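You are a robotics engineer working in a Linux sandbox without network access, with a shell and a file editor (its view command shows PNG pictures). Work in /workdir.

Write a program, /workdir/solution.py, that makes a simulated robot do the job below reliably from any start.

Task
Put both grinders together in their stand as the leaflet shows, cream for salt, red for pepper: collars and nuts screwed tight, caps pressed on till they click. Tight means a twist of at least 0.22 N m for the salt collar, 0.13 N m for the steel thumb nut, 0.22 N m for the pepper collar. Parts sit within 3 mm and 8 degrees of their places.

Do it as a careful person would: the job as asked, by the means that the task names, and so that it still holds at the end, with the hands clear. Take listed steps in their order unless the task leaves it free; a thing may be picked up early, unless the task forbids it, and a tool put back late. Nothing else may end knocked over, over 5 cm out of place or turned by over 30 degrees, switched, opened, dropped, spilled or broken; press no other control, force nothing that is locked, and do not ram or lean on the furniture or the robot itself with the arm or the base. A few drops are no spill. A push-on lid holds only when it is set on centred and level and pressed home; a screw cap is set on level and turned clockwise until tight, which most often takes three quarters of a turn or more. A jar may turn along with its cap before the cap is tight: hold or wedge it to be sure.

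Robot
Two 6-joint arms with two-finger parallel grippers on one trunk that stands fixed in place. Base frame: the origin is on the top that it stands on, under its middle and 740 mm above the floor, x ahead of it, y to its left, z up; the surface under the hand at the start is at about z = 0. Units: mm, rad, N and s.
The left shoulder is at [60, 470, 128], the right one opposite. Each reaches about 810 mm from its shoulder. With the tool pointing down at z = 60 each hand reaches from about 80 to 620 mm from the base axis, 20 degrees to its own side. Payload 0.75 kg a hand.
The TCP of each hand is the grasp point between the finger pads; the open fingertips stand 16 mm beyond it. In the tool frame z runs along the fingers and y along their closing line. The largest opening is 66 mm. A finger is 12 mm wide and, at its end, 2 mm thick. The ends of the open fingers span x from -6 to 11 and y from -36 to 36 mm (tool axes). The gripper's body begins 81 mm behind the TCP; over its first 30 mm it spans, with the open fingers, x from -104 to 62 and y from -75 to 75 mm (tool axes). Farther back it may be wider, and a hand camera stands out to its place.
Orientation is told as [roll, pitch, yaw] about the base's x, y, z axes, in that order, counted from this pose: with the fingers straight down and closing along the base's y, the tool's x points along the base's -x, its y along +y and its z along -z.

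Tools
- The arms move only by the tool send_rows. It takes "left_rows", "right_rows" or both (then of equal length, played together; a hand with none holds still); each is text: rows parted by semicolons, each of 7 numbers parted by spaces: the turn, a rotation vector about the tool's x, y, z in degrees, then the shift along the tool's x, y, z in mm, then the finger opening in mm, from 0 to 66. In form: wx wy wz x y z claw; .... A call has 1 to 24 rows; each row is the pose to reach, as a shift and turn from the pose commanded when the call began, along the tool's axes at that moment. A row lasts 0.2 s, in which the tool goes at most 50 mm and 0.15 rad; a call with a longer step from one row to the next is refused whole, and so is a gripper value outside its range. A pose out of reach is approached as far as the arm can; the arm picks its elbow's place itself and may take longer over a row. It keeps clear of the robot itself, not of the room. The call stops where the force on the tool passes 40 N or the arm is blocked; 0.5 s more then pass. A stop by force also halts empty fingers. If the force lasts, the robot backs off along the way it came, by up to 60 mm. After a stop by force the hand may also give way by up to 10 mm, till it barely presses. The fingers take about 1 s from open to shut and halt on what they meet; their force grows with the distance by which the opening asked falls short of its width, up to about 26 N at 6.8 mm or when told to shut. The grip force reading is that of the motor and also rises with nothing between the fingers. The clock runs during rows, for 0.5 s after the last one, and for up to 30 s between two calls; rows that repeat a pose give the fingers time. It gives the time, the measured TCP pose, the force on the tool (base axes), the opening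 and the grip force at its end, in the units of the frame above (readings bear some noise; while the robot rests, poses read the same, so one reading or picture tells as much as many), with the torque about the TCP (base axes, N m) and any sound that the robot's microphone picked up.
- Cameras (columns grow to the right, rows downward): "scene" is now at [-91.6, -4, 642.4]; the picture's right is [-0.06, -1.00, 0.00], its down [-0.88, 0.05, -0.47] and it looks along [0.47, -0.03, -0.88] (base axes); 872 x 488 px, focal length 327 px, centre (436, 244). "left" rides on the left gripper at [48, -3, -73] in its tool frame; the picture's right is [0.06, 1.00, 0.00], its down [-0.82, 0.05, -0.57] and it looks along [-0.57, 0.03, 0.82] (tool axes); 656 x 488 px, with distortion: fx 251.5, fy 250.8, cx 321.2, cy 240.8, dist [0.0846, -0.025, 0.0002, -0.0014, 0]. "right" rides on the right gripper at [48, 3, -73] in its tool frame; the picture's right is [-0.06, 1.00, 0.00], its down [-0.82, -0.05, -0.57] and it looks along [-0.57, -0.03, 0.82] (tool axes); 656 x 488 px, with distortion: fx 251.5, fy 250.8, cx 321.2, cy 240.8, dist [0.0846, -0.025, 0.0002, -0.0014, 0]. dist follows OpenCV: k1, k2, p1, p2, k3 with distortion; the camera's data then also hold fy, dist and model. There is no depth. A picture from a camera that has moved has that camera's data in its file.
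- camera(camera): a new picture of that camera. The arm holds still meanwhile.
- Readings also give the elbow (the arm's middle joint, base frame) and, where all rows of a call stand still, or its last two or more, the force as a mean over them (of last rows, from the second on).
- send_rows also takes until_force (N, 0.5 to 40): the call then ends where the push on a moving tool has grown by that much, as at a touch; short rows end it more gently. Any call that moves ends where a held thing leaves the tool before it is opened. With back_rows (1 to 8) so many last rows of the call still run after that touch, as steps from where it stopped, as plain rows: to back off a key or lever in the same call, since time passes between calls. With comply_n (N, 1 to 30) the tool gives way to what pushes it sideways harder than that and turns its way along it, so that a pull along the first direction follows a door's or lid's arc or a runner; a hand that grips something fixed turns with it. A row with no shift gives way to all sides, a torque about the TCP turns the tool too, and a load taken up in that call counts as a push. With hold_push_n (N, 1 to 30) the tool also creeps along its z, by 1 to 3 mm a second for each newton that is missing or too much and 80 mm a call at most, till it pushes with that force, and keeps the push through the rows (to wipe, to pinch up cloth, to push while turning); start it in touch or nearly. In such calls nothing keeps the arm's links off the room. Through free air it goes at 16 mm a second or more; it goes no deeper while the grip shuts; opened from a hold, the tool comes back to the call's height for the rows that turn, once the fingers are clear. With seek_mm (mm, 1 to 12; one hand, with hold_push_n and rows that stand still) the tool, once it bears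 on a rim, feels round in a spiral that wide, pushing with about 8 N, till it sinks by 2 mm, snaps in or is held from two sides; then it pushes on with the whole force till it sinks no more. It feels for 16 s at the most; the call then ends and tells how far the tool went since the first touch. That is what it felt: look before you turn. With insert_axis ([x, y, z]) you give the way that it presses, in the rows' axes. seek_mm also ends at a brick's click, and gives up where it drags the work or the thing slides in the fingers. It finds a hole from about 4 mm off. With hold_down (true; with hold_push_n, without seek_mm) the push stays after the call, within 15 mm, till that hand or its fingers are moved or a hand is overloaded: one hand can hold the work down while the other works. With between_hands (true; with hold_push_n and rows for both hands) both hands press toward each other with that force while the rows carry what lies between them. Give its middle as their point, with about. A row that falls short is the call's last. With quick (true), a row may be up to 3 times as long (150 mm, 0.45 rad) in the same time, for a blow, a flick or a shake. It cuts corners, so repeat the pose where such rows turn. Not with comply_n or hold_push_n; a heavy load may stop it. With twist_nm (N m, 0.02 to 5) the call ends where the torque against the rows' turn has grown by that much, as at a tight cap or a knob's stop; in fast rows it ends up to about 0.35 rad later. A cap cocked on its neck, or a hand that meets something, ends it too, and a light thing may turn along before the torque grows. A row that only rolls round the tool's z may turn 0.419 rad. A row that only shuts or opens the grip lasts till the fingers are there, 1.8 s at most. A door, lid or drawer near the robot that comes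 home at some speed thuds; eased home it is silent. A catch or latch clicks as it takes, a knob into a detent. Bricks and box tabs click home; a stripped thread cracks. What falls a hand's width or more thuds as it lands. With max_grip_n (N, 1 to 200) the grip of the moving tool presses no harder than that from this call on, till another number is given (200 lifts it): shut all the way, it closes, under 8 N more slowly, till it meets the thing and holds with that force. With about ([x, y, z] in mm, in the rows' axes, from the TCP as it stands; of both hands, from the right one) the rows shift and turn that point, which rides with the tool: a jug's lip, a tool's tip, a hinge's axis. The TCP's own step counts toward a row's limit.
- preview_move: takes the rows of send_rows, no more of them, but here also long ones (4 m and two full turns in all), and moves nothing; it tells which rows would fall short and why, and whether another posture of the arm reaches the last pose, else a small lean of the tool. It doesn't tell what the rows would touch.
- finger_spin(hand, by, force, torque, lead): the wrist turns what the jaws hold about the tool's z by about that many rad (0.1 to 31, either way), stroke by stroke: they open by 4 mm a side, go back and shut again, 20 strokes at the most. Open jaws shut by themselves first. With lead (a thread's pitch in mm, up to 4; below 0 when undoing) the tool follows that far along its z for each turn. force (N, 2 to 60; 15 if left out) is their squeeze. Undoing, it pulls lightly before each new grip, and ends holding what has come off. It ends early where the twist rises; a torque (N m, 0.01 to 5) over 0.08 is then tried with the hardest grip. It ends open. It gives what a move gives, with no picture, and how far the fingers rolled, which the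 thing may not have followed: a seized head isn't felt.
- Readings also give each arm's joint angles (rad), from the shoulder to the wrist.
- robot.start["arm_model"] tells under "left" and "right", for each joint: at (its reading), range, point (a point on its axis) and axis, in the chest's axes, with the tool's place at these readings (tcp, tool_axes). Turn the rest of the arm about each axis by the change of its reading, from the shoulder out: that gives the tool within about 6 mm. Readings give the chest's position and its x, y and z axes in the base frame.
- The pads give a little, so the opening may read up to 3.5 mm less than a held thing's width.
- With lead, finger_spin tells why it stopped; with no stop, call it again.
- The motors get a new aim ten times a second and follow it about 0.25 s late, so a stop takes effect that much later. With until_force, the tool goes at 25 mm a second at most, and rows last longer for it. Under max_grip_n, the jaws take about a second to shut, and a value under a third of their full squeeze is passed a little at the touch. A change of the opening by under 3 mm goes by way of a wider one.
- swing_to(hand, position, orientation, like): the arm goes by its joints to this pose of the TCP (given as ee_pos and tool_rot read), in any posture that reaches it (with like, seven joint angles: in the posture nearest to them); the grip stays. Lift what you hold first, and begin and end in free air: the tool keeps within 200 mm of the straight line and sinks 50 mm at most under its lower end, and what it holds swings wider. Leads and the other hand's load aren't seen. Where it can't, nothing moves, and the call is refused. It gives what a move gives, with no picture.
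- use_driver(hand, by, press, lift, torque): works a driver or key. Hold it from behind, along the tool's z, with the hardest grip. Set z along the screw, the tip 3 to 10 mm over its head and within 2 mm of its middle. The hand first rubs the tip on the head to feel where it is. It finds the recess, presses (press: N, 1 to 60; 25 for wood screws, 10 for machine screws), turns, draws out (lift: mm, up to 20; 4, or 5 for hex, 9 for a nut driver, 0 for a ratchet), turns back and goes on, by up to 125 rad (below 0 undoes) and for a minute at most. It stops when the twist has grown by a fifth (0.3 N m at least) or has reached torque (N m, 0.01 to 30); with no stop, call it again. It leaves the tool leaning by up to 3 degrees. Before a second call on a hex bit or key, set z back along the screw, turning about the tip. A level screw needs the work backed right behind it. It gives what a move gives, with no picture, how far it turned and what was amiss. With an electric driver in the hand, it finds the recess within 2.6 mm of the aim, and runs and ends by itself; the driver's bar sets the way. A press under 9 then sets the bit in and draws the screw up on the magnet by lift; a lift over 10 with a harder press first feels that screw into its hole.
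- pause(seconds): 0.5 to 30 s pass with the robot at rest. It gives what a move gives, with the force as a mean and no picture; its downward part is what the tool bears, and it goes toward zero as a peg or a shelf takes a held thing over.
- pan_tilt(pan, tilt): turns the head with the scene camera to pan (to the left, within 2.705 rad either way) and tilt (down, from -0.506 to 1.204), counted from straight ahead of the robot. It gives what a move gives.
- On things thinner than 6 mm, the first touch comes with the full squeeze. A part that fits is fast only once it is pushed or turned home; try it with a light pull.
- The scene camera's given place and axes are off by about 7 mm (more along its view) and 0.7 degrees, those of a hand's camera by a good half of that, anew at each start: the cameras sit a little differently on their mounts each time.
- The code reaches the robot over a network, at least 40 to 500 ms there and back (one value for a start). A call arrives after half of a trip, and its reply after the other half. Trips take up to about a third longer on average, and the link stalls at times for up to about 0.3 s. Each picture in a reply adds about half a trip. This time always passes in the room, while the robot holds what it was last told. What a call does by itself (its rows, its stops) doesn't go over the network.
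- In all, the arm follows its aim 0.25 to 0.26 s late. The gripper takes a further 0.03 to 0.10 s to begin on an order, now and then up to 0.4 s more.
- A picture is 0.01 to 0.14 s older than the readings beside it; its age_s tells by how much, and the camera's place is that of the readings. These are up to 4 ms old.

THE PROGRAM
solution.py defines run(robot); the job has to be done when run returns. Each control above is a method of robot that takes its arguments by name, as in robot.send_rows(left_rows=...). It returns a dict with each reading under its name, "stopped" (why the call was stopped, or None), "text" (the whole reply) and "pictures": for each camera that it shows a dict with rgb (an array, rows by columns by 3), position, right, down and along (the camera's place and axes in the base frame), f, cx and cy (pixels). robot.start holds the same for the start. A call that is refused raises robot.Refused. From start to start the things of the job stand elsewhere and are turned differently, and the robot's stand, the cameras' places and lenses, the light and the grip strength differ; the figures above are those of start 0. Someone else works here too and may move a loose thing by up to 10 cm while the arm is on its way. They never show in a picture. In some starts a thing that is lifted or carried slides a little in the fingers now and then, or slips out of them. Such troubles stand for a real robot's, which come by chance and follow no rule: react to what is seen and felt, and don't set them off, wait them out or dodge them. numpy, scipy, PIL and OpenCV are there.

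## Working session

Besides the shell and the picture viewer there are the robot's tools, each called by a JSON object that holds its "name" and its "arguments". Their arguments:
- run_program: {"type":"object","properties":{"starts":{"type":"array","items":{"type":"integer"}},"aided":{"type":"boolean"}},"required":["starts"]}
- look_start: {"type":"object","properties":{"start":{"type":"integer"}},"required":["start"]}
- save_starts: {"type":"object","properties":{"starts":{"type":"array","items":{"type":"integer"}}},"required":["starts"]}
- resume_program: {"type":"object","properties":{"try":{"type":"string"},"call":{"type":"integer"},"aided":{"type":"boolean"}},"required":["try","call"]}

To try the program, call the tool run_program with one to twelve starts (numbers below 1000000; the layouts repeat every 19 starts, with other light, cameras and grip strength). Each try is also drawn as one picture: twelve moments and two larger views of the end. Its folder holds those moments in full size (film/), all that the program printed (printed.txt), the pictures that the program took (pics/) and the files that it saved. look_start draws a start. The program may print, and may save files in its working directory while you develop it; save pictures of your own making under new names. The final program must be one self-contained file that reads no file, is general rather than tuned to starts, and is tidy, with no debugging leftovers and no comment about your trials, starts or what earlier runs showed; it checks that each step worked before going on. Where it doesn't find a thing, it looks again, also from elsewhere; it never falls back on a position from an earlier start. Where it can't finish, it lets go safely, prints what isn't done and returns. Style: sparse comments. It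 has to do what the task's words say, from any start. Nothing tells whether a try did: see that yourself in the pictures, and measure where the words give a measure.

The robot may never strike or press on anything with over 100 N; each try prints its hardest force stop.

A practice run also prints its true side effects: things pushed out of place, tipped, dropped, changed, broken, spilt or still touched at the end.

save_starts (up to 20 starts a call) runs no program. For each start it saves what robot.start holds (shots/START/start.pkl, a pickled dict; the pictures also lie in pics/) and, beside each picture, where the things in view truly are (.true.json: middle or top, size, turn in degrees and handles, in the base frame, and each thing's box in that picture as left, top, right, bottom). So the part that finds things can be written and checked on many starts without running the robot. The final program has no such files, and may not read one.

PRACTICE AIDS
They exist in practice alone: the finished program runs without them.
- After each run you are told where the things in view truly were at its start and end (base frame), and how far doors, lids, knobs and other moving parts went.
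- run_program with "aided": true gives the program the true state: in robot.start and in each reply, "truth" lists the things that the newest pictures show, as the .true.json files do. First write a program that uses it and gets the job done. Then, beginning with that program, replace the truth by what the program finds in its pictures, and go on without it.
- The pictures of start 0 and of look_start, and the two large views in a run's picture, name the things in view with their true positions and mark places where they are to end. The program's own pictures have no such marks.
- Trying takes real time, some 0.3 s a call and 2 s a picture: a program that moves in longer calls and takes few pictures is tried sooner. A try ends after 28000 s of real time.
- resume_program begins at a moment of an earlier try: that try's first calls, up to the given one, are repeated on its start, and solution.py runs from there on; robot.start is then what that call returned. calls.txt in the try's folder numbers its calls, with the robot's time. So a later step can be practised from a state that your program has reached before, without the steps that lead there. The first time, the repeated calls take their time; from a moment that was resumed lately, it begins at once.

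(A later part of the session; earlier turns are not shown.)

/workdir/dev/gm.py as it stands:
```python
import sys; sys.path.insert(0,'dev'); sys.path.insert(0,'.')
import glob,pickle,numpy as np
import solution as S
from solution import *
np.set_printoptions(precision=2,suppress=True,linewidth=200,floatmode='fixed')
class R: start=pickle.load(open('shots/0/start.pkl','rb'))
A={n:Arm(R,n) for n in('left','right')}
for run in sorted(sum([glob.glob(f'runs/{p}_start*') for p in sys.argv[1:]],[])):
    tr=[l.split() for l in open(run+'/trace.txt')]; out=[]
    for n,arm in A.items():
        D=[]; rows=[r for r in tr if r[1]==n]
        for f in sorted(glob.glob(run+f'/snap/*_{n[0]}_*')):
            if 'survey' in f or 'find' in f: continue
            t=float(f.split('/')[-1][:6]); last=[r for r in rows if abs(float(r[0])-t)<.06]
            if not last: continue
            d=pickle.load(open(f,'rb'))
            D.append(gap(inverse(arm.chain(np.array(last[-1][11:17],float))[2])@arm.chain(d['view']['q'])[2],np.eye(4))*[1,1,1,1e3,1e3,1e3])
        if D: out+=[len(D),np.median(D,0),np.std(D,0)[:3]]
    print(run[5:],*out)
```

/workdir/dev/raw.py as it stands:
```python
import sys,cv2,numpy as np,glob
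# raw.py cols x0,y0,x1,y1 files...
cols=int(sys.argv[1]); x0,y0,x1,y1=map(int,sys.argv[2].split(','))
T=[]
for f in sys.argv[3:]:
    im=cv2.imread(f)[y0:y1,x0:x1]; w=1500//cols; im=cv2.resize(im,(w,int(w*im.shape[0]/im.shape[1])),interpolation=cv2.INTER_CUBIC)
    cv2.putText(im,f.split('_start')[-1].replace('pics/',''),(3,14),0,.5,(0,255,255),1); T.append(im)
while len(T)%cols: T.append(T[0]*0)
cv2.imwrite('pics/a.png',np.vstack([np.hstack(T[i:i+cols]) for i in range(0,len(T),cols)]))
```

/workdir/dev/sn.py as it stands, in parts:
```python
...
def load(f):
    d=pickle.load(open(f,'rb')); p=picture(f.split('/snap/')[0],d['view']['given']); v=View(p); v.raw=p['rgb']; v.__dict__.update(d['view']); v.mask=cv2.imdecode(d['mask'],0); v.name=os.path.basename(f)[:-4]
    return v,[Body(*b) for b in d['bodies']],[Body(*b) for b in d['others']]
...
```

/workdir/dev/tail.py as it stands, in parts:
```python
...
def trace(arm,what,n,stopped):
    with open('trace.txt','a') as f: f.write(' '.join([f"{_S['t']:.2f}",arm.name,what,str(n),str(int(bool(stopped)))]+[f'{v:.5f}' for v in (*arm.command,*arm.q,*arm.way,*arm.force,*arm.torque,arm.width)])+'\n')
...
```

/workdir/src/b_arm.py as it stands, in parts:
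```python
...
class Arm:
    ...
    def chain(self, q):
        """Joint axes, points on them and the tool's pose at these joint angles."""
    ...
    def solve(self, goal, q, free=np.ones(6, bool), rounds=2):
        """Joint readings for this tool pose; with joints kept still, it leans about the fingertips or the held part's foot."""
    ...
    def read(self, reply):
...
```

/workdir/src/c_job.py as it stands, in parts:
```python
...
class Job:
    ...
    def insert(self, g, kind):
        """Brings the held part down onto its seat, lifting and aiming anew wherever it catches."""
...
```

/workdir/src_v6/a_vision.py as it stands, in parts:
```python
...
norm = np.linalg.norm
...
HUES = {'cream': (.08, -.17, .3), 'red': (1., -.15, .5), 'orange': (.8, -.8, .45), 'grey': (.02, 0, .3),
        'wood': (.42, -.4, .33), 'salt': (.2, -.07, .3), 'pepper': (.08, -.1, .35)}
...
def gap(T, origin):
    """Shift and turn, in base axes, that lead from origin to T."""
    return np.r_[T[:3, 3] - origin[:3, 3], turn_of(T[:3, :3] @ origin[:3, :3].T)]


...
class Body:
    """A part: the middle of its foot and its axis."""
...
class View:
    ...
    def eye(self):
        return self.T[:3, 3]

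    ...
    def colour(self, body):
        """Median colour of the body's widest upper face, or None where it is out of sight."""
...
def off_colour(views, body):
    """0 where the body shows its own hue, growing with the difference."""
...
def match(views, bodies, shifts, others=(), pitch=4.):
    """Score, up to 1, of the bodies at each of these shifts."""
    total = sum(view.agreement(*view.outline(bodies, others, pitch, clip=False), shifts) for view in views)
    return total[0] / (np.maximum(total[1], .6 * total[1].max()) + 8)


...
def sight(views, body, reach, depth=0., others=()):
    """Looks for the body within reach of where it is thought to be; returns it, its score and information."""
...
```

View /workdir/pics/a.png

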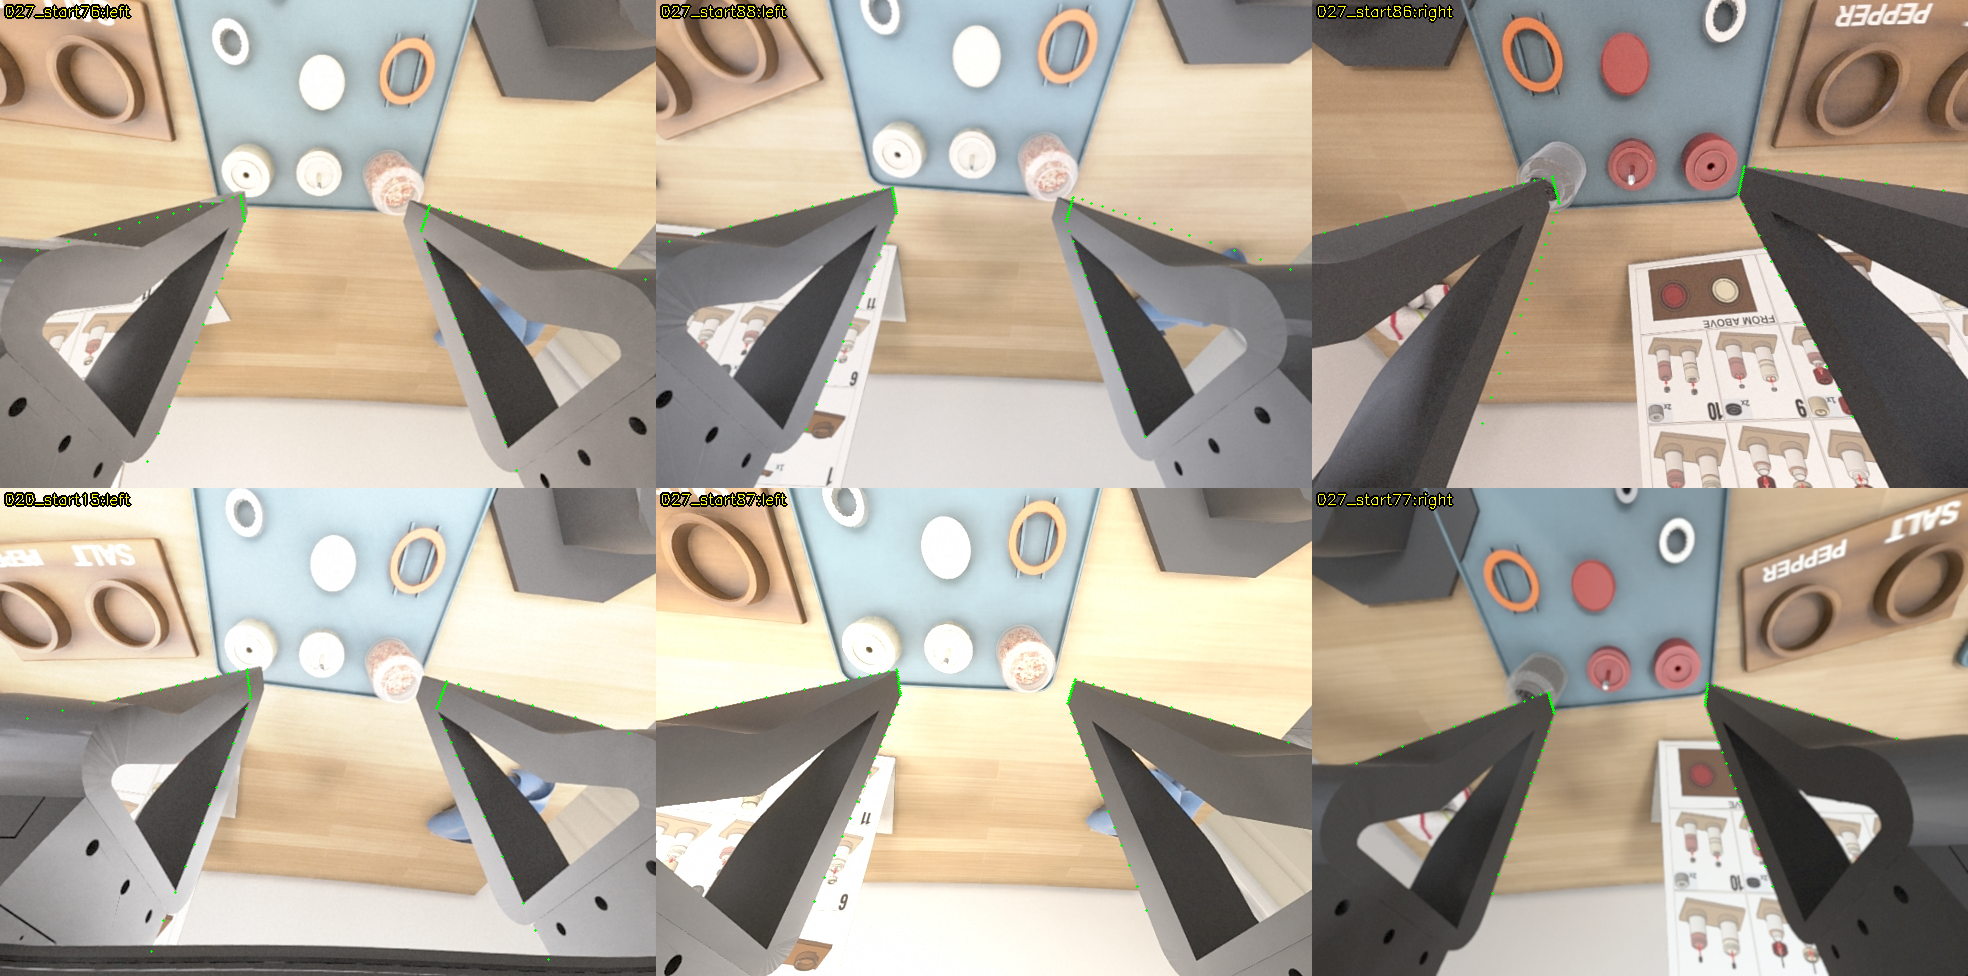

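```bash
cd /workdir; cat > dev/gm3.py <<'E'
exec(open('dev/gm.py').read().split('for run in')[0])
from collections import defaultdict
K=defaultdict(list); G=[]
for run in sorted(sum([glob.glob(f'runs/{p}') for p in sys.argv[1:]],[])):
    tr=[l.split() for l in open(run+'/trace.txt')]
    for n,arm in A.items():
        M=[];b=[]; rows=[r for r in tr if r[1]==n]; tags=[]
        for f in sorted(glob.glob(run+f'/snap/*_{n[0]}_*')):
            if 'survey' in f or 'find' in f: continue
            t=float(f.split('/')[-1][:6]); last=[r for r in rows if abs(float(r[0])-t)<.06]
            if not last: continue
            d=pickle.load(open(f,'rb')); T=arm.chain(np.array(last[-1][11:17],float))[2]; V=arm.chain(d['view']['q'])[2]
            g=gap(V,T); p=T[:3,3]-[200,0,100]; S_=np.cross(np.eye(3),p).T
            M.append(np.r_[np.c_[np.eye(3),T[:3,:3],S_/100,np.zeros((3,3))],np.c_[np.zeros((3,6)),np.eye(3),T[:3,:3]]]); b.append(g*[1,1,1,100,100,100]); tags.append(f.split('/')[-1][12:-4].split('_')[0])
        if len(b)<30: continue
        M=np.concatenate(M); b=np.concatenate(b); x=np.linalg.solve(M.T@M+.02*np.eye(12),M.T@b); r=(b-M@x).reshape(-1,6)
        for t,e in zip(tags,r): K[t].append(e)
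for t,e in K.items(): e=np.array(e); print(t,len(e),e.mean(0),e.std(0),np.percentile(np.linalg.norm(e[:,:3],axis=1),[50,90,99]))
E
python3 dev/gm3.py '027_*' '024_*'; P=runs/027_start87/pics; python3 dev/raw.py 3 0,0,656,400 $P/{008,010,013,015,025}_left.png $P/031_right.png
```

```text
over 421 [-0.01 -0.01 -0.09 -0.01  0.01 -0.06] [0.17 0.20 0.23 0.08 0.07 0.09] [0.28 0.56 0.91]
grip 403 [-0.01 -0.01  0.04 -0.00  0.00 -0.05] [0.15 0.15 0.16 0.07 0.07 0.06] [0.24 0.39 0.52]
far 393 [ 0.03  0.01  0.04 -0.01  0.00 -0.06] [0.18 0.22 0.22 0.07 0.07 0.07] [0.28 0.54 0.89]
near 464 [ 0.02  0.00 -0.15 -0.00  0.01 -0.06] [0.21 0.19 0.30 0.09 0.10 0.08] [0.30 0.65 1.45]
measure 1129 [-0.02  0.00  0.06  0.01  0.00  0.09] [0.20 0.19 0.20 0.10 0.09 0.18] [0.27 0.49 0.97]
side 88 [ 0.06 -0.01 -0.02 -0.00  0.00  0.00] [0.20 0.19 0.22 0.11 0.10 0.14] [0.29 0.56 0.67]
lean 237 [0.00 0.01 0.01 0.02 0.01 0.02] [0.20 0.20 0.22 0.09 0.07 0.16] [0.27 0.50 1.09]
hangs 24 [ 0.00 -0.08  0.34 -0.06 -0.04 -0.01] [0.16 0.16 0.39 0.11 0.09 0.10] [0.32 0.94 1.35]
bad 8 [-0.10  0.03  0.07 -0.02  0.06 -0.04] [0.16 0.10 0.13 0.07 0.05 0.06] [0.23 0.35 0.36]
```

View /workdir/pics/a.png

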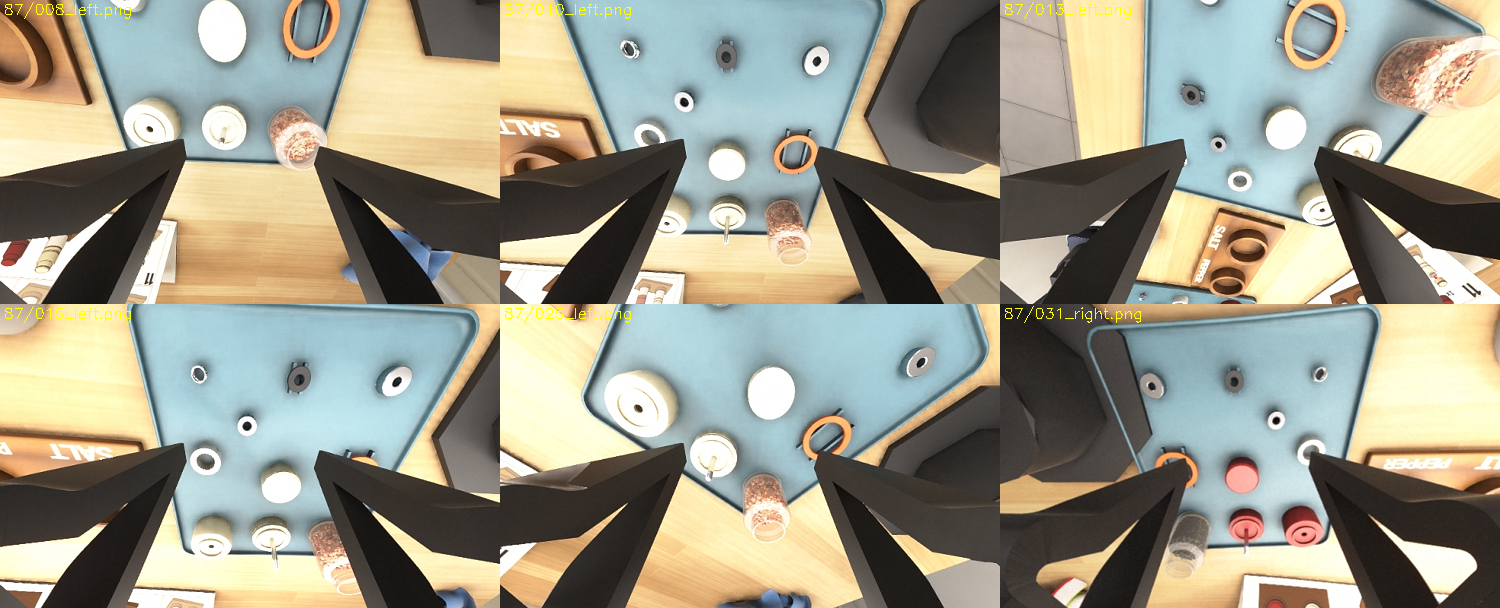

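```bash
cd /workdir; python3 - <<'E'
import sys; sys.path.insert(0,'dev')
from sn import *
F=sorted(glob.glob('runs/027_start87/snap/*find_jar*'))[:6]
V=[load(f)[0] for f in F]
for kind,hue,at in (('jar','salt',(236,305.5,4)),('seal','orange',(141,302.6,11)),('head','cream',(241,149.8,4)),('collar','cream',(238.5,227.8,4))):
    b=Body(kind,hue,at); s,score,_=sight(V,b,4,.5); 
    C=np.array([c for c in (v.colour(s) for v in V) if c is not None]); r,g,bl=np.median(C,0)
    print(kind,s.at,score,'pen',off_colour(V,s),np.median(C,0),np.log(r/g),np.log(bl/g),match(V,[s],np.zeros((1,3))))
print([v.grain for v in V])
S=[load(f) for f in sorted(glob.glob('runs/027_start87/snap/*_l_survey*'))]
print([(b.kind,b.at) for b in S[0][1]])
E
python3 - <<'E'
import sys; sys.path.insert(0,'/workdir/dev')
from sn import *
from collections import defaultdict
K=defaultdict(list)
for run in sorted(glob.glob('runs/02[047]_*')):
    for f in sorted(glob.glob(run+'/snap/*over_*')):
        if not any(k in f for k in('jar','seal','head','cap','ring','washer')): continue
        v,B,_=load(f); c=v.colour(B[0])
        if c is not None: K[B[0].kind,B[0].hue].append([np.log(c[0]/c[1]),np.log(c[2]/c[1]),c.max()])
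for k,a in K.items(): a=np.array(a); print(k,HUES[k[1]],len(a),'\n',np.percentile(a,[0,5,50,95,100],axis=0).T)
E
```

```text
jar [235.29 306.08   3.52] 0.5748838267620853 pen 0 [248.  224.5 209. ] 0.099553056 -0.07154146 [0.51]
seal [140.18 302.41  10.63] 0.3876084793664858 pen 0.5051645 [259.  202.  134.5] 0.24856034 -0.4067035 [0.9]
head [240.59 150.06   3.37] 0.5945994144953988 pen 0 [259.  259.  257.5] 0.0 -0.005808321 [0.69]
collar [237.97 227.97   3.48] 0.642519672100046 pen 0 [257.75 257.   250.  ] 0.0029139933 -0.027615169 [0.64]
[1.7104312181472778, 1.481550931930542, 1.310977816581726, 1.8047702312469482, 1.4668006896972656, 1.3660171031951904]
[('well', array([182.97,  33.03,  -0.  ])), ('collar', array([139.26, 286.57,   4.  ])), ('head', array([236.62, 307.61,   4.  ])), ('cap', array([153.02, 225.11,   4.  ])), ('ring', array([130.69, 144.68,   4.  ])), ('well', array([183.2, -71.1,  -0. ])), ('collar', array([ 230.37, -262.51,    4.  ])), ('head', array([ 225.56, -184.66,    4.  ])), ('seal', array([ 139.99, -345.69,   11.  ])), ('cap', array([ 145.23, -267.5 ,    4.  ])), ('ring', array([ 115.59, -189.31,    4.  ]))]
('jar', 'salt') (0.2, -0.07, 0.3) 41 
 [[ -0.14  -0.14   0.17   0.24   0.34]
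 [ -0.24  -0.2   -0.11   0.01   0.02]
 [132.   136.   195.   228.   257.  ]]
('jar', 'pepper') (0.08, -0.1, 0.35) 37 
 [[ -0.25  -0.1    0.04   0.08   0.1 ]
 [ -0.16  -0.15  -0.07   0.01   0.08]
 [ 92.5   99.   144.5  209.7  241.5 ]]
('seal', 'orange') (0.8, -0.8, 0.45) 74 
 [[  0.44   0.53   0.76   0.9    0.92]
 [ -0.96  -0.84  -0.69  -0.61  -0.58]
 [117.5  135.12 215.25 257.68 259.  ]]
('spring', 'grey') (0.02, 0, 0.3) 61 
 [[ -0.07  -0.03   0.02   0.08   0.26]
 [ -0.14  -0.08  -0.02   0.03   0.05]
 [ 76.5   92.   152.5  205.5  240.  ]]
('ring', 'grey') (0.02, 0, 0.3) 64 
 [[ -0.18  -0.01   0.02   0.09   0.3 ]
 [ -0.41  -0.11  -0.03   0.     0.04]
 [107.5  149.8  237.75 259.   259.  ]]
('head', 'cream') (0.08, -0.17, 0.3) 29 
 [[ -0.01   0.01   0.06   0.13   0.23]
 [ -0.32  -0.26  -0.18  -0.08  -0.04]
 [184.5  191.1  223.5  250.9  259.  ]]
('head', 'red') (1.0, -0.15, 0.5) 30 
 [[ -0.21   0.48   0.91   1.18   1.3 ]
 [ -0.21  -0.2   -0.1   -0.     0.1 ]
 [ 80.   114.12 160.75 226.92 233.5 ]]
('washer', 'grey') (0.02, 0, 0.3) 59 
 [[ -0.09  -0.03   0.03   0.11   0.13]
 [ -0.1   -0.09  -0.02   0.05   0.07]
 [ 36.    41.95  59.    96.6  106.5 ]]
('cap', 'cream') (0.08, -0.17, 0.3) 18 
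 [[ -0.     0.01   0.06   0.12   0.16]
 [ -0.27  -0.25  -0.16  -0.08  -0.07]
 [179.   186.65 219.25 257.3  259.  ]]
('cap', 'red') (1.0, -0.15, 0.5) 20 
 [[ -0.19  -0.19   1.01   1.16   1.19]
 [ -0.22  -0.21  -0.12   0.01   0.06]
 [ 86.5  123.08 162.25 230.03 259.  ]]
```

{"name": "save_starts", "arguments": {"starts": [100,101,102,103,104,105,106,107,108,109,110,111,112,113,114,115,116,117,118,119]}}

```text
shots/100: start.pkl, pics/000_scene.true.json, pics/000_right.true.json, pics/000_left.true.json
shots/101: start.pkl, pics/000_scene.true.json, pics/000_right.true.json, pics/000_left.true.json
shots/102: start.pkl, pics/000_scene.true.json, pics/000_right.true.json, pics/000_left.true.json
shots/103: start.pkl, pics/000_scene.true.json, pics/000_right.true.json, pics/000_left.true.json
shots/104: start.pkl, pics/000_scene.true.json, pics/000_right.true.json, pics/000_left.true.json
shots/105: start.pkl, pics/000_scene.true.json, pics/000_right.true.json, pics/000_left.true.json
shots/106: start.pkl, pics/000_scene.true.json, pics/000_right.true.json, pics/000_left.true.json
shots/107: start.pkl, pics/000_scene.true.json, pics/000_right.true.json, pics/000_left.true.json
shots/108: start.pkl, pics/000_scene.true.json, pics/000_right.true.json, pics/000_left.true.json
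shots/109: start.pkl, pics/000_scene.true.json, pics/000_right.true.json, pics/000_left.true.json
shots/110: start.pkl, pics/000_scene.true.json, pics/000_right.true.json, pics/000_left.true.json
shots/111: start.pkl, pics/000_scene.true.json, pics/000_right.true.json, pics/000_left.true.json
shots/112: start.pkl, pics/000_scene.true.json, pics/000_right.true.json, pics/000_left.true.json
shots/113: start.pkl, pics/000_scene.true.json, pics/000_right.true.json, pics/000_left.true.json
shots/114: start.pkl, pics/000_scene.true.json, pics/000_right.true.json, pics/000_left.true.json
shots/115: start.pkl, pics/000_scene.true.json, pics/000_right.true.json, pics/000_left.true.json
shots/116: start.pkl, pics/000_scene.true.json, pics/000_right.true.json, pics/000_left.true.json
shots/117: start.pkl, pics/000_scene.true.json, pics/000_right.true.json, pics/000_left.true.json
shots/118: start.pkl, pics/000_scene.true.json, pics/000_right.true.json, pics/000_left.true.json
shots/119: start.pkl, pics/000_scene.true.json, pics/000_right.true.json, pics/000_left.true.json
```

```bash
cd /workdir; cp -r src src_v7; ls shots/100 shots/100/pics; cat shots/100/pics/*scene.true.json | head -c 1500
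```

```text
shots/100:
pics
start.pkl

shots/100/pics:
000_left.json
000_left.png
000_left.true.json
000_right.json
000_right.png
000_right.true.json
000_scene.json
000_scene.png
000_scene.true.json
{"time_s": 0.0, "things": [{"name": "grinder stand", "centre": [192.0, -17.0, 15.0], "size": [200.0, 110.0, 30.0], "yaw": -95.0, "tilt": 0, "foot_top_z": [0.0, 30.0], "box": [436, 258, 535, 328]}, {"name": "rock salt jar", "centre": [241.0, 309.0, 43.0], "size": [52.0, 52.0, 78.0], "yaw": -93.0, "tilt": 0, "foot_top_z": [4.0, 82.0], "box": [341, 220, 369, 253]}, {"name": "jar seal", "centre": [146.0, 314.0, 13.0], "size": [47.0, 47.0, 4.0], "yaw": -93.0, "tilt": 0, "foot_top_z": [11.0, 15.0], "box": [329, 266, 351, 286]}, {"name": "ring burr", "centre": [122.0, 158.0, 11.0], "size": [29.0, 29.0, 13.0], "yaw": -93.0, "tilt": 0, "foot_top_z": [4.0, 17.0], "box": [395, 293, 409, 309]}, {"name": "cone burr", "centre": [86.0, 200.0, 11.0], "size": [16.0, 16.0, 14.0], "yaw": -93.0, "tilt": 0, "foot_top_z": [4.0, 18.0], "box": [374, 307, 383, 316]}, {"name": "salt twist head", "centre": [232.0, 153.0, 21.0], "size": [50.0, 51.0, 34.0], "yaw": -93.0, "tilt": 0, "foot_top_z": [4.0, 39.0], "box": [406, 245, 429, 269]}, {"name": "nylon washer", "centre": [52.0, 242.0, 13.0], "size": [17.0, 17.0, 4.0], "yaw": -93.0, "tilt": 0, "foot_top_z": [11.0, 15.0], "box": [350, 318, 359, 327]}, {"name": "peppercorn jar", "centre": [243.0, -355.0, 43.0], "size": [52.0, 52.0, 78.0], "yaw": -94.0, "tilt": 0, "foot_top_z": [4.0, 82.0], "box": [630, 282, 674, 315]}, {"name": "jar seal", "centre": [148.0, -348.0, 13.0], "size": [47.0, 47.0, 4.0], "yaw": -94.0, "tilt": 0, "foot_top_z": [11.0, 15.0], "box"
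```

```bash
cd /workdir; ls; wc -l src/*.py dev/*.py; cat src/a_vision.py
```

```text
__pycache__
dev
pics
runs
shots
solution.py
src
src_v1
src_v2
src_v3
src_v4
src_v5
src_v6
src_v7
start0
   410 src/a_vision.py
   318 src/b_arm.py
   810 src/c_job.py
    55 dev/ba.py
    71 dev/ba2.py
    13 dev/ck.py
    34 dev/e1.py
    32 dev/e2.py
    33 dev/e3.py
    20 dev/el.py
    19 dev/fing.py
    59 dev/fing2.py
    14 dev/fm.py
    17 dev/fric.py
    90 dev/geo.py
    19 dev/gm.py
    14 dev/gm2.py
    18 dev/gm3.py
    24 dev/kin.py
    37 dev/kin2.py
    40 dev/lib0.py
     9 dev/lift.py
    13 dev/ms.py
    20 dev/neg.py
    27 dev/nk.py
    17 dev/nk2.py
    20 dev/pk.py
    22 dev/pk2.py
    27 dev/pk3.py
     9 dev/raw.py
    26 dev/rch.py
    11 dev/rib.py
    12 dev/s1.py
    19 dev/sheet.py
    16 dev/side.py
    23 dev/sn.py
    13 dev/sp.py
    42 dev/sp2.py
     8 dev/sp3.py
    23 dev/st.py
    22 dev/stiff.py
    11 dev/t1.py
    14 dev/t2.py
    52 dev/tail.py
    17 dev/tl.py
     8 dev/tr.py
    26 dev/tv.py
    46 dev/v0.py
    18 dev/w1.py
     7 dev/x1.py
    23 dev/x10.py
    19 dev/x11.py
     9 dev/x2.py
    14 dev/x3.py
     8 dev/x4.py
    27 dev/x5.py
    10 dev/x6.py
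    10 dev/x7.py
    29 dev/x8.py
    33 dev/x9.py
  2907 total
"""Assembles the salt and the pepper grinder in their stand, in the leaflet's order.

Every part is a body of revolution, so it is found and measured by fitting its outline to the
hand cameras' pictures. The same fits calibrate the arms, whose readings are some degrees off.
Units: mm, rad, N. Poses are 4 x 4 matrices in the base frame.
"""
import re

import cv2
import numpy as np
from scipy.optimize import linear_sum_assignment
from scipy.spatial.transform import Rotation

cv2.setNumThreads(1)
X, Y, Z = np.eye(3)
DOWN = np.diag([-1., 1, -1])
norm = np.linalg.norm

# Edge circles (radius, height) and solid tubes (inner radius, outer radius, bottom, top).
SHAPES = {
    'plate': ([], [(0, 85, 0, 12)]),
    'well': ([(32.9, 12), (32.8, 29.5), (26.9, 28), (26.9, 12.3)], [(27, 32.8, 12, 29.5)]),
    'jar': ([(26, .8), (26, 59.5), (16.8, 77.8), (14.7, 77.8)], [(0, 26, 0, 59.5), (0, 16.8, 59.5, 78)]),
    'seal': ([(24.4, 3.5), (18.1, 3.3)], [(18.1, 24.4, 0, 3.5)]),
    'collar': ([(25.3, 0), (25.4, 16.2), (20.5, 20.5), (16.3, 20.3), (2.7, 58)],
               [(0, 25.35, 0, 16.2), (16.3, 20.5, 16.2, 20.4), (0, 2.85, 16.2, 60)]),
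    'spring': ([(5.6, 1), (5.6, 9), (4.1, 9.5)], [(4.1, 5.7, 0, 9.6)]),
    'ring': ([(14.9, 0), (15, 12.6), (9.1, 12.2)], [(9.1, 15, 0, 12.6)]),
    'cone': ([(8.6, 13.4), (3.8, 13.2)], [(3.8, 8.6, 7, 13.4)]),
    'head': ([(25.35, 0), (24.7, 30.4), (16.3, 34), (14.2, 34), (3.2, 29.8)],
             [(3.2, 25.35, 0, 30), (14.2, 16.3, 30, 34)]),
    'washer': ([(8.9, .2), (8.9, 3.8), (3.7, .2), (3.7, 3.8)], [(3.7, 8.9, 0, 3.9)]),
    'nut': ([(10.5, .5), (10.4, 10.1), (3.15, 10.2)], [(3.15, 10.3, 0, 10.2)]),
    'cap': ([(20.4, 0), (20.5, 19.7)], [(0, 20.5, 0, 19.7), (0, 18.7, 19.7, 22.3)]),
}
# Hues as log(red / green), log(blue / green), and how far they may stray.
HUES = {'cream': (.08, -.17, .3), 'red': (1., -.15, .5), 'orange': (.8, -.8, .45), 'grey': (.02, 0, .3),
        'wood': (.42, -.4, .33), 'salt': (.2, -.07, .3), 'pepper': (.08, -.1, .35)}

# Given place and axes of each hand's camera in its tool frame.
MOUNTS = {'left': ([48, -3, -73], [[.058, -.8167, -.5742], [.9983, .0475, .0334], [0, -.5751, .8181]]),
          'right': ([48, 3, -72.3], [[-.0608, -.8166, -.574], [.9981, -.0498, -.0349], [0, -.575, .8181]])}
# Corners of a finger in the tool frame, y counted from half the opening; the first two are its tip.
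FINGER = np.array([[8.16, .23, 17.52], [-1.79, -.14, 16.47], [-24.4, 6.24, -44.53], [-26, 8, -56], [0, 60, -70],
                   [28, 60, -42], [28, 22, -42], [17.95, 24.97, -34.6]])
# Outer corners of the gripper's body.
PALM = np.array([[62, 0, -65]] + [[x, y * side, -80] for x, y in ((30, 70), (-20, 70), (-60, 22), (-104, 22)) for side in (-1, 1)])
TIP = 17.


def turn(vector):
    return cv2.Rodrigues(np.asarray(vector, float))[0]


def turn_of(R):
    return Rotation.from_matrix(R).as_rotvec()


def onto(a, b):
    """The shortest turn from one direction to another."""
    normal = np.cross(a, b)
    return turn(normal * np.arctan2(norm(normal), a @ b) / max(norm(normal), 1e-9))


def pose(position=(0, 0, 0), R=np.eye(3)):
    T = np.eye(4)
    T[:3, :3], T[:3, 3] = R, position
    return T


def inverse(T):
    return pose(-T[:3, :3].T @ T[:3, 3], T[:3, :3].T)


def apply(T, points):
    return points @ T[:3, :3].T + T[:3, 3]


def gap(T, origin):
    """Shift and turn, in base axes, that lead from origin to T."""
    return np.r_[T[:3, 3] - origin[:3, 3], turn_of(T[:3, :3] @ origin[:3, :3].T)]


def moved(T, step):
    return pose(T[:3, 3] + step[:3], turn(step[3:]) @ T[:3, :3])


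def shifted(T, shift):
    return pose(T[:3, 3] + shift, T[:3, :3])


def grid(*axes):
    return np.stack(np.meshgrid(*axes, indexing='ij'), -1).reshape(-1, len(axes)).astype(float)


def span(reach, step):
    n = int(round(reach / step))
    return np.arange(-n, n + 1) * step


class Body:
    """A part: the middle of its foot and its axis."""

    def __init__(self, kind, hue, at=(0, 0, 0), axis=Z):
        self.kind, self.hue, self.at, self.axis = kind, hue, np.array(at, float), np.array(axis, float)
        self.circles, self.tubes = SHAPES[kind]
        self.radius = max(tube[1] for tube in self.tubes)
        self.height = max(tube[3] for tube in self.tubes)

    def copy(self, at=None, axis=None):
        return Body(self.kind, self.hue, self.at if at is None else at, self.axis if axis is None else axis)

    def carried(self, T):
        return self.copy(apply(T, self.at), T[:3, :3] @ self.axis)

    def point(self, height):
        return self.at + height * self.axis

    def spokes(self, angles):
        u = np.cross(self.axis, X if abs(self.axis[0]) < .9 else Y)
        u /= norm(u)
        return np.outer(np.cos(angles), u) + np.outer(np.sin(angles), np.cross(self.axis, u))


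def hidden(points, eye, bodies):
    """Which points a body screens from the eye."""
    out = np.zeros(len(points), bool)
    rays = eye - points
    for body in bodies:
        rel = points - body.at
        z, dz = rel @ body.axis, rays @ body.axis
        dz = np.where(abs(dz) < 1e-6, 1e-6, dz)
        r, dr = rel - np.outer(z, body.axis), rays - np.outer(dz, body.axis)
        a, b, c = (dr * dr).sum(1) + 1e-9, (r * dr).sum(1), (r * r).sum(1)
        for inner, outer, bottom, top in body.tubes:
            ta, tb = (bottom + .4 - z) / dz, (top - .4 - z) / dz
            t0, t1 = np.maximum(np.minimum(ta, tb), 0), np.minimum(np.maximum(ta, tb), 1)
            near, first, last = ((a * t + 2 * b) * t + c for t in (np.clip(-b / a, t0, t1), t0, t1))
            out |= (t1 > t0) & (near < (outer - .4) ** 2) & (np.maximum(first, last) > (inner and inner + .4) ** 2)
    return out


class View:
    """A picture with the pose of its camera."""

    def __init__(self, picture):
        self.given = pose(picture['position'],
                          Rotation.from_matrix(np.c_[picture['right'], picture['down'], picture['along']]).as_matrix())
        self.T = self.given
        self.focal = np.array([picture['f'], picture.get('fy', picture['f'])])
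        self.centre = np.array([picture['cx'], picture['cy']])
        self.lens = picture.get('dist', np.zeros(5))[:4]
        self.image = cv2.GaussianBlur(picture['rgb'], (0, 0), .6)
        self.mask = np.ones(self.image.shape[:2], np.uint8)
        self.mask[5:-5, 5:-5] = 0
        soft = cv2.GaussianBlur(picture['rgb'].astype(np.float32), (0, 0), 1.1)
        gx, gy = cv2.Sobel(soft, -1, 1, 0, scale=1 / 8), cv2.Sobel(soft, -1, 0, 1, scale=1 / 8)
        xx, yy, xy = (gx * gx).sum(2), (gy * gy).sum(2), (gx * gy).sum(2)
        self.grain = max(float(np.sqrt(np.median(xx + yy))), .6)
        # Direction of the edges as a doubled angle, its length saturating with contrast.
        self.flow = (np.dstack([xx - yy, 2 * xy]) / (xx + yy + (4 * self.grain) ** 2)[..., None] * 127 + 128).astype(np.uint8)

    @property
    def eye(self):
        return self.T[:3, 3]

    def pixels(self, local):
        z = np.maximum(local[..., 2], 1)
        x, y = local[..., 0] / z, local[..., 1] / z
        k1, k2, p1, p2 = self.lens
        rr = np.minimum(x * x + y * y, 2.8)
        bulge = 1 + rr * (k1 + rr * k2)
        return np.stack([x * bulge + 2 * p1 * x * y + p2 * (rr + 2 * x * x),
                         y * bulge + 2 * p2 * x * y + p1 * (rr + 2 * y * y)], -1) * self.focal + self.centre

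    def project(self, points):
        return self.pixels((points - self.eye) @ self.T[:3, :3])

    def shows(self, uv):
        uv = np.clip(uv, 0, np.array(self.mask.shape[::-1]) - 1).astype(int)
        return self.mask[uv[..., 1], uv[..., 0]] == 0

    def sample(self, uv, image=None):
        """Values at a two-dimensional array of pixels."""
        image = self.image if image is None else image
        return cv2.remap(image, uv.astype(np.float32), None, cv2.INTER_LINEAR, borderMode=cv2.BORDER_REPLICATE).astype(np.float32)

    def mask_fingers(self, mount, opening):
        cover = np.zeros_like(self.mask)
        for side in (-1, 1):
            corners = (FINGER + Y * opening / 2) * [1, side, 1]
            rim = np.concatenate([np.linspace(a, b, 8) for a, b in zip(corners, np.roll(corners, -1, 0))])
            cv2.fillPoly(cover, [self.pixels(apply(inverse(mount), rim)).round().astype(np.int32)], 1)
        self.mask |= cv2.dilate(cover, np.ones((7, 7), np.uint8))
        self.mask[380:] = 1

    def outline(self, bodies, others=(), pitch=3., clip=True):
        """Visible edge points of the bodies and the edges' directions there."""
        points, tangents = [], []
        for body in bodies:
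            sight = self.eye - body.point(body.height / 2)
            density = self.focal[0] / norm(sight) / pitch
            for radius, height in body.circles:
                n = int(np.clip(2 * np.pi * radius * density, 8, 240 / pitch))
                spokes = body.spokes(np.arange(n) * 2 * np.pi / n)
                points.append(body.point(height) + radius * spokes)
                tangents.append(np.cross(body.axis, spokes))
            aside = sight - (sight @ body.axis) * body.axis
            far = norm(aside)
            for _, radius, bottom, top in body.tubes:
                n = min(int((top - bottom - 2) * density * far / norm(sight)), 20)
                if far > 1.3 * radius and n > 1:
                    for side in (-1, 1):
                        spoke = turn(body.axis * side * np.arccos(radius / far)) @ aside / far
                        points.append(body.at + radius * spoke + np.outer(np.linspace(bottom + 1, top - 1, n), body.axis))
                        tangents.append(np.tile(body.axis, (n, 1)))
        points, tangents = np.concatenate(points), np.concatenate(tangents)
        keep = ~hidden(points, self.eye, [*bodies, *others])
        if clip:
            keep &= self.shows(self.project(points))
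        return points[keep], tangents[keep]

    def normals(self, points, tangents):
        uv = self.project(points)
        along = self.project(points + .05 * tangents) - uv
        along /= norm(along, axis=1)[:, None] + 1e-9
        return uv, along, along[:, ::-1] * [1, -1]

    def agreement(self, points, tangents, shifts):
        """For each shift of the points: how well the picture's edges follow them, and how many show."""
        if not len(points):
            return np.zeros((2, len(shifts)))
        nx, ny = self.normals(points, tangents)[2].T
        R = self.T[:3, :3]
        uv = self.pixels(((points - self.eye) @ R).astype(np.float32) + (shifts @ R).astype(np.float32)[:, None])
        flow, seen = (self.sample(uv, self.flow) - 127.5) / 127, self.shows(uv)
        return np.array([((flow[..., 0] * (nx * nx - ny * ny) + flow[..., 1] * 2 * nx * ny) * seen).sum(1), seen.sum(1)])

    def edges(self, points, tangents, reach):
        """Pixels from each point to the edge beside it, that edge's weight, and pixels per mm."""
        uv, along, across = self.normals(points, tangents)
        steps = np.arange(-reach - 1.5, reach + 1.6, .5)
        line = uv[:, None] + steps[:, None] * across[:, None]
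        profile = sum(self.sample(line + k * along[:, None]) for k in (-1.2, 0, 1.2)) / 3
        slope, steps = norm(profile[:, 4:] - profile[:, :-4], axis=2) / 2, steps[2:-2]
        peaks = (slope[:, 1:-1] >= slope[:, :-2]) & (slope[:, 1:-1] > slope[:, 2:])
        k = np.argmax(peaks * np.sqrt(slope[:, 1:-1]) * np.exp(-(steps[1:-1] / reach) ** 2), 1) + 1
        a, b, c = (slope[np.arange(len(k)), k + i] for i in (-1, 0, 1))
        offset = steps[k] + np.clip(.25 * (a - c) / np.minimum(a - 2 * b + c, -1e-6), -.5, .5)
        rate = np.stack([((self.project(points + .05 * e) - uv) * across).sum(1) / .05 for e in (X, Y, Z)], 1)
        return offset, np.clip(b / self.grain / 6 - .2, 0, 1) * peaks.any(1), rate

    def colour(self, body):
        """Median colour of the body's widest upper face, or None where it is out of sight."""
        inner, outer, _, top = max(body.tubes, key=lambda tube: tube[1])
        inner = max([inner] + [tube[1] for tube in body.tubes if tube[3] > top and tube[1] < outer - 3])
        spokes = body.spokes(np.arange(24) * np.pi / 12)
        uv = self.project(body.point(top) + (inner + outer) / 2 * spokes)
        uv = uv[self.shows(uv)]
        return np.median(self.sample(uv[None])[0], 0) + 4 if len(uv) > 3 else None


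def off_colour(views, body):
    """0 where the body shows its own hue, growing with the difference."""
    colours = [c for c in (view.colour(body) for view in views) if c is not None]
    if not colours:
        return 1.
    r, g, b = np.median(colours, 0)
    red, blue, slack = HUES[body.hue]
    return max(np.hypot(np.log(r / g) - red, np.log(b / g) - blue) / slack - 1, 0)


def match(views, bodies, shifts, others=(), pitch=4.):
    """Score, up to 1, of the bodies at each of these shifts."""
    total = sum(view.agreement(*view.outline(bodies, others, pitch, clip=False), shifts) for view in views)
    return total[0] / (np.maximum(total[1], .6 * total[1].max()) + 8)


def fit(views, bodies, spread, lean=1e-4, others=(), reaches=(3, 2, 2, 1.5, 1.5), start=np.zeros(3)):
    """Moves the bodies as one onto the pictures' edges, starting from the shift `start`.

    spread (mm, three values or a covariance) and lean (rad) tell how far they may be off.
    Returns the new bodies, the share of their outline that was found, and the information on the shift.
    """
    prior = np.eye(6) / lean ** 2
    prior[:3, :3] = np.linalg.inv(spread) if np.ndim(spread) == 2 else np.diag(1. / np.square(spread))
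    pivot = bodies[0].point(bodies[0].height / 2)
    state, found, H = np.r_[start, 0, 0, 0.], 0., np.zeros((6, 6))

    def placed():
        T = moved(pose(pivot), state) @ pose(-pivot)
        return [body.carried(T) for body in bodies]

    for reach in reaches:
        rows = []
        for view in views:
            points, tangents = view.outline(placed(), others)
            if len(points):
                offset, weight, rate = view.edges(points, tangents, reach)
                rows.append(np.c_[offset, weight, rate, np.cross(points - pivot - state[:3], rate)])
        if not rows:
            return bodies, 0., H[:3, :3]
        rows = np.concatenate(rows)
        offset, weight, A, step = rows[:, 0], rows[:, 1], rows[:, 2:], np.zeros(6)
        for _ in range(3):
            w = weight / (1 + ((offset - A @ step) / (reach / 3)) ** 2)
            H = A.T @ (A * w[:, None])
            step = np.linalg.solve(H + prior, A.T @ (w * offset) - prior @ state)
        state = state + step
        found = (weight * np.exp(-.5 * ((offset - A @ step) / .7) ** 2)).sum() / (len(rows) + 6)
    return placed(), found, H[:3, :3]


def sight(views, body, reach, depth=0., others=()):
    """Looks for the body within reach of where it is thought to be; returns it, its score and information."""
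    step = float(np.clip(reach / 10, 1, 2))
    shifts = grid(span(reach, step), span(reach, step), [-depth, 0, depth] if depth > 3 else [0])
    start = shifts[np.argmax(match(views, [body], shifts, others))]
    (body,), score, information = fit(views, [body], (reach, reach, max(depth, .2)), others=others, start=start)
    return body, score - off_colour(views, body), information


def askew(views, body, others=()):
    """The best fit near this place of a body that may lie tilted, and its score."""
    options, shifts = [], grid(span(4, 1), span(4, 1), span(6, 1))
    for tilt in grid(span(.45, .15), span(.45, .15), [0]):
        tipped = body.copy(axis=turn(tilt) @ Z)
        scores = match(views, [tipped], shifts, others)
        options.append((scores.max(), tipped.copy(body.at + shifts[scores.argmax()])))
    (body,), score, _ = fit(views, [max(options, key=lambda option: option[0])[1]], (2, 2, 2), .1, others)
    return body, score - off_colour(views, body)


def locate(view, bodies, reach, depth, others=()):
    """How far the bodies stand from where they are thought to be, and how well they show."""
    step, fits = 1.5 if depth else .7, []
    shifts = grid(span(reach, step), span(reach, step), span(depth, step))
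    scores = match([view], bodies, shifts, others) - .03 * ((shifts / (reach, reach, depth or 1)) ** 2).sum(1)
    for _ in range(5 if depth else 1):
        start = shifts[scores.argmax()]
        scores[norm(shifts - start, axis=1) < 2.5] = -1
        fits.append(fit([view], bodies, (reach / 2, reach / 2, .3 + depth / 2), others=others, start=start, reaches=(2, 2, 1.5, 1.5)))
    seen, found, _ = max(fits, key=lambda item: item[1])
    return seen[0].at - bodies[0].at, found


def search(views, body, low, high, levels, others=(), count=4):
    """The likeliest places of the body within a rectangle, best first, as (score, body)."""
    step = 1.5 if body.radius < 12 else 2.5
    shifts = grid(span(21, step), span(21, step), [0])
    peaks = []
    for at in grid(*(np.arange(a + 20, b + 20, 42) for a, b in zip(low, high)), levels):
        near = [view for view in views if view.shows(view.project(at + grid([-20, 20], [-20, 20], [0]))).any()]
        if near:
            scores = match(near, [body.copy(at)], shifts, pitch=5)
            peak = body.copy(at + shifts[scores.argmax()])
            if all(norm((peak.at - other.at)[:2]) > .8 * (body.radius + other.radius) for other in others):
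                peaks.append((scores.max() - off_colour(near, peak), peak))
    found = []
    for _, peak in sorted(peaks, key=lambda item: -item[0]):
        if all(norm((peak.at - other.at)[:2]) > body.radius for _, other in found):
            (peak,), score, _ = fit(views, [peak], (3, 3, 8), others=others)
            found.append((score - off_colour(views, peak), peak))
            if len(found) == count:
                break
    return sorted(found, key=lambda item: -item[0])


def find_mount(view, mount, opening):
    """The camera's true pose in the tool frame, from the edges of the fingers in its picture."""
    points, tangents, dark = [], [], []
    for side in (-1, 1):
        corners = (FINGER + Y * opening / 2) * [1, side, 1]
        for a, b, shares in ((0, 1, np.linspace(.2, .8, 8)), (1, 2, np.linspace(.05, .9, 30)), (0, 7, np.linspace(.05, .85, 20))):
            edge = corners[b] - corners[a]
            points += [corners[a] + share * edge for share in shares]
            tangents += [edge / norm(edge)] * len(shares)
            dark += [side if b == 7 else -side] * len(shares)
    points, tangents = np.array(points), np.array(tangents)
    view.T = mount
    light, across = np.log(view.image.sum(2, dtype=np.float32) + 30), 1.5 * view.normals(points, tangents)[2]
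    shifts = grid(span(9, .75), span(9, .75), span(10.5, .75))
    uv = view.project(points - shifts[:, None])
    contrast = (view.sample(uv + across, light) - view.sample(uv - across, light)) * dark
    state = np.r_[shifts[np.clip(contrast, -.3, .3).mean(1).argmax()], 0, 0, 0]
    prior = np.diag([1 / 3 ** 2] * 3 + [1 / .004 ** 2] * 3)
    for reach in (3, 2, 2, 1.5, 1.5):
        view.T = moved(mount, state)
        offset, weight, rate = view.edges(points, tangents, reach)
        A = -np.c_[rate, np.cross(points - view.eye, rate)]
        w = 4 * weight / (1 + (4 * offset / reach) ** 2)
        state = state + np.linalg.solve(A.T @ (A * w[:, None]) + prior, A.T @ (w * offset) - prior @ state)
    return moved(mount, state), np.mean((abs(offset) < .8) & (weight > .3))


def identify(views, bodies, low, high, levels, others=(), least=.3):
    """Searches for several bodies at once, so that each place goes to the one that fits it best."""
    places, table = [], {}
    for i, body in enumerate(bodies):
        for score, found in search(views, body, low, high, levels, others):
            j = next((j for j, place in enumerate(places) if norm((place.at - found.at)[:2]) < .8 * (place.radius + found.radius)), len(places))
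            if j == len(places):
                places.append(found)
            if score > table.get((i, j), (least,))[0]:
                table[i, j] = score, found
    gains = np.zeros((len(bodies), len(places)))
    for key, (score, _) in table.items():
        gains[key] = score - least
    chosen = dict(zip(*linear_sum_assignment(gains, maximize=True)))
    return [table.get((i, chosen.get(i)), (0, None)) for i in range(len(bodies))]
```

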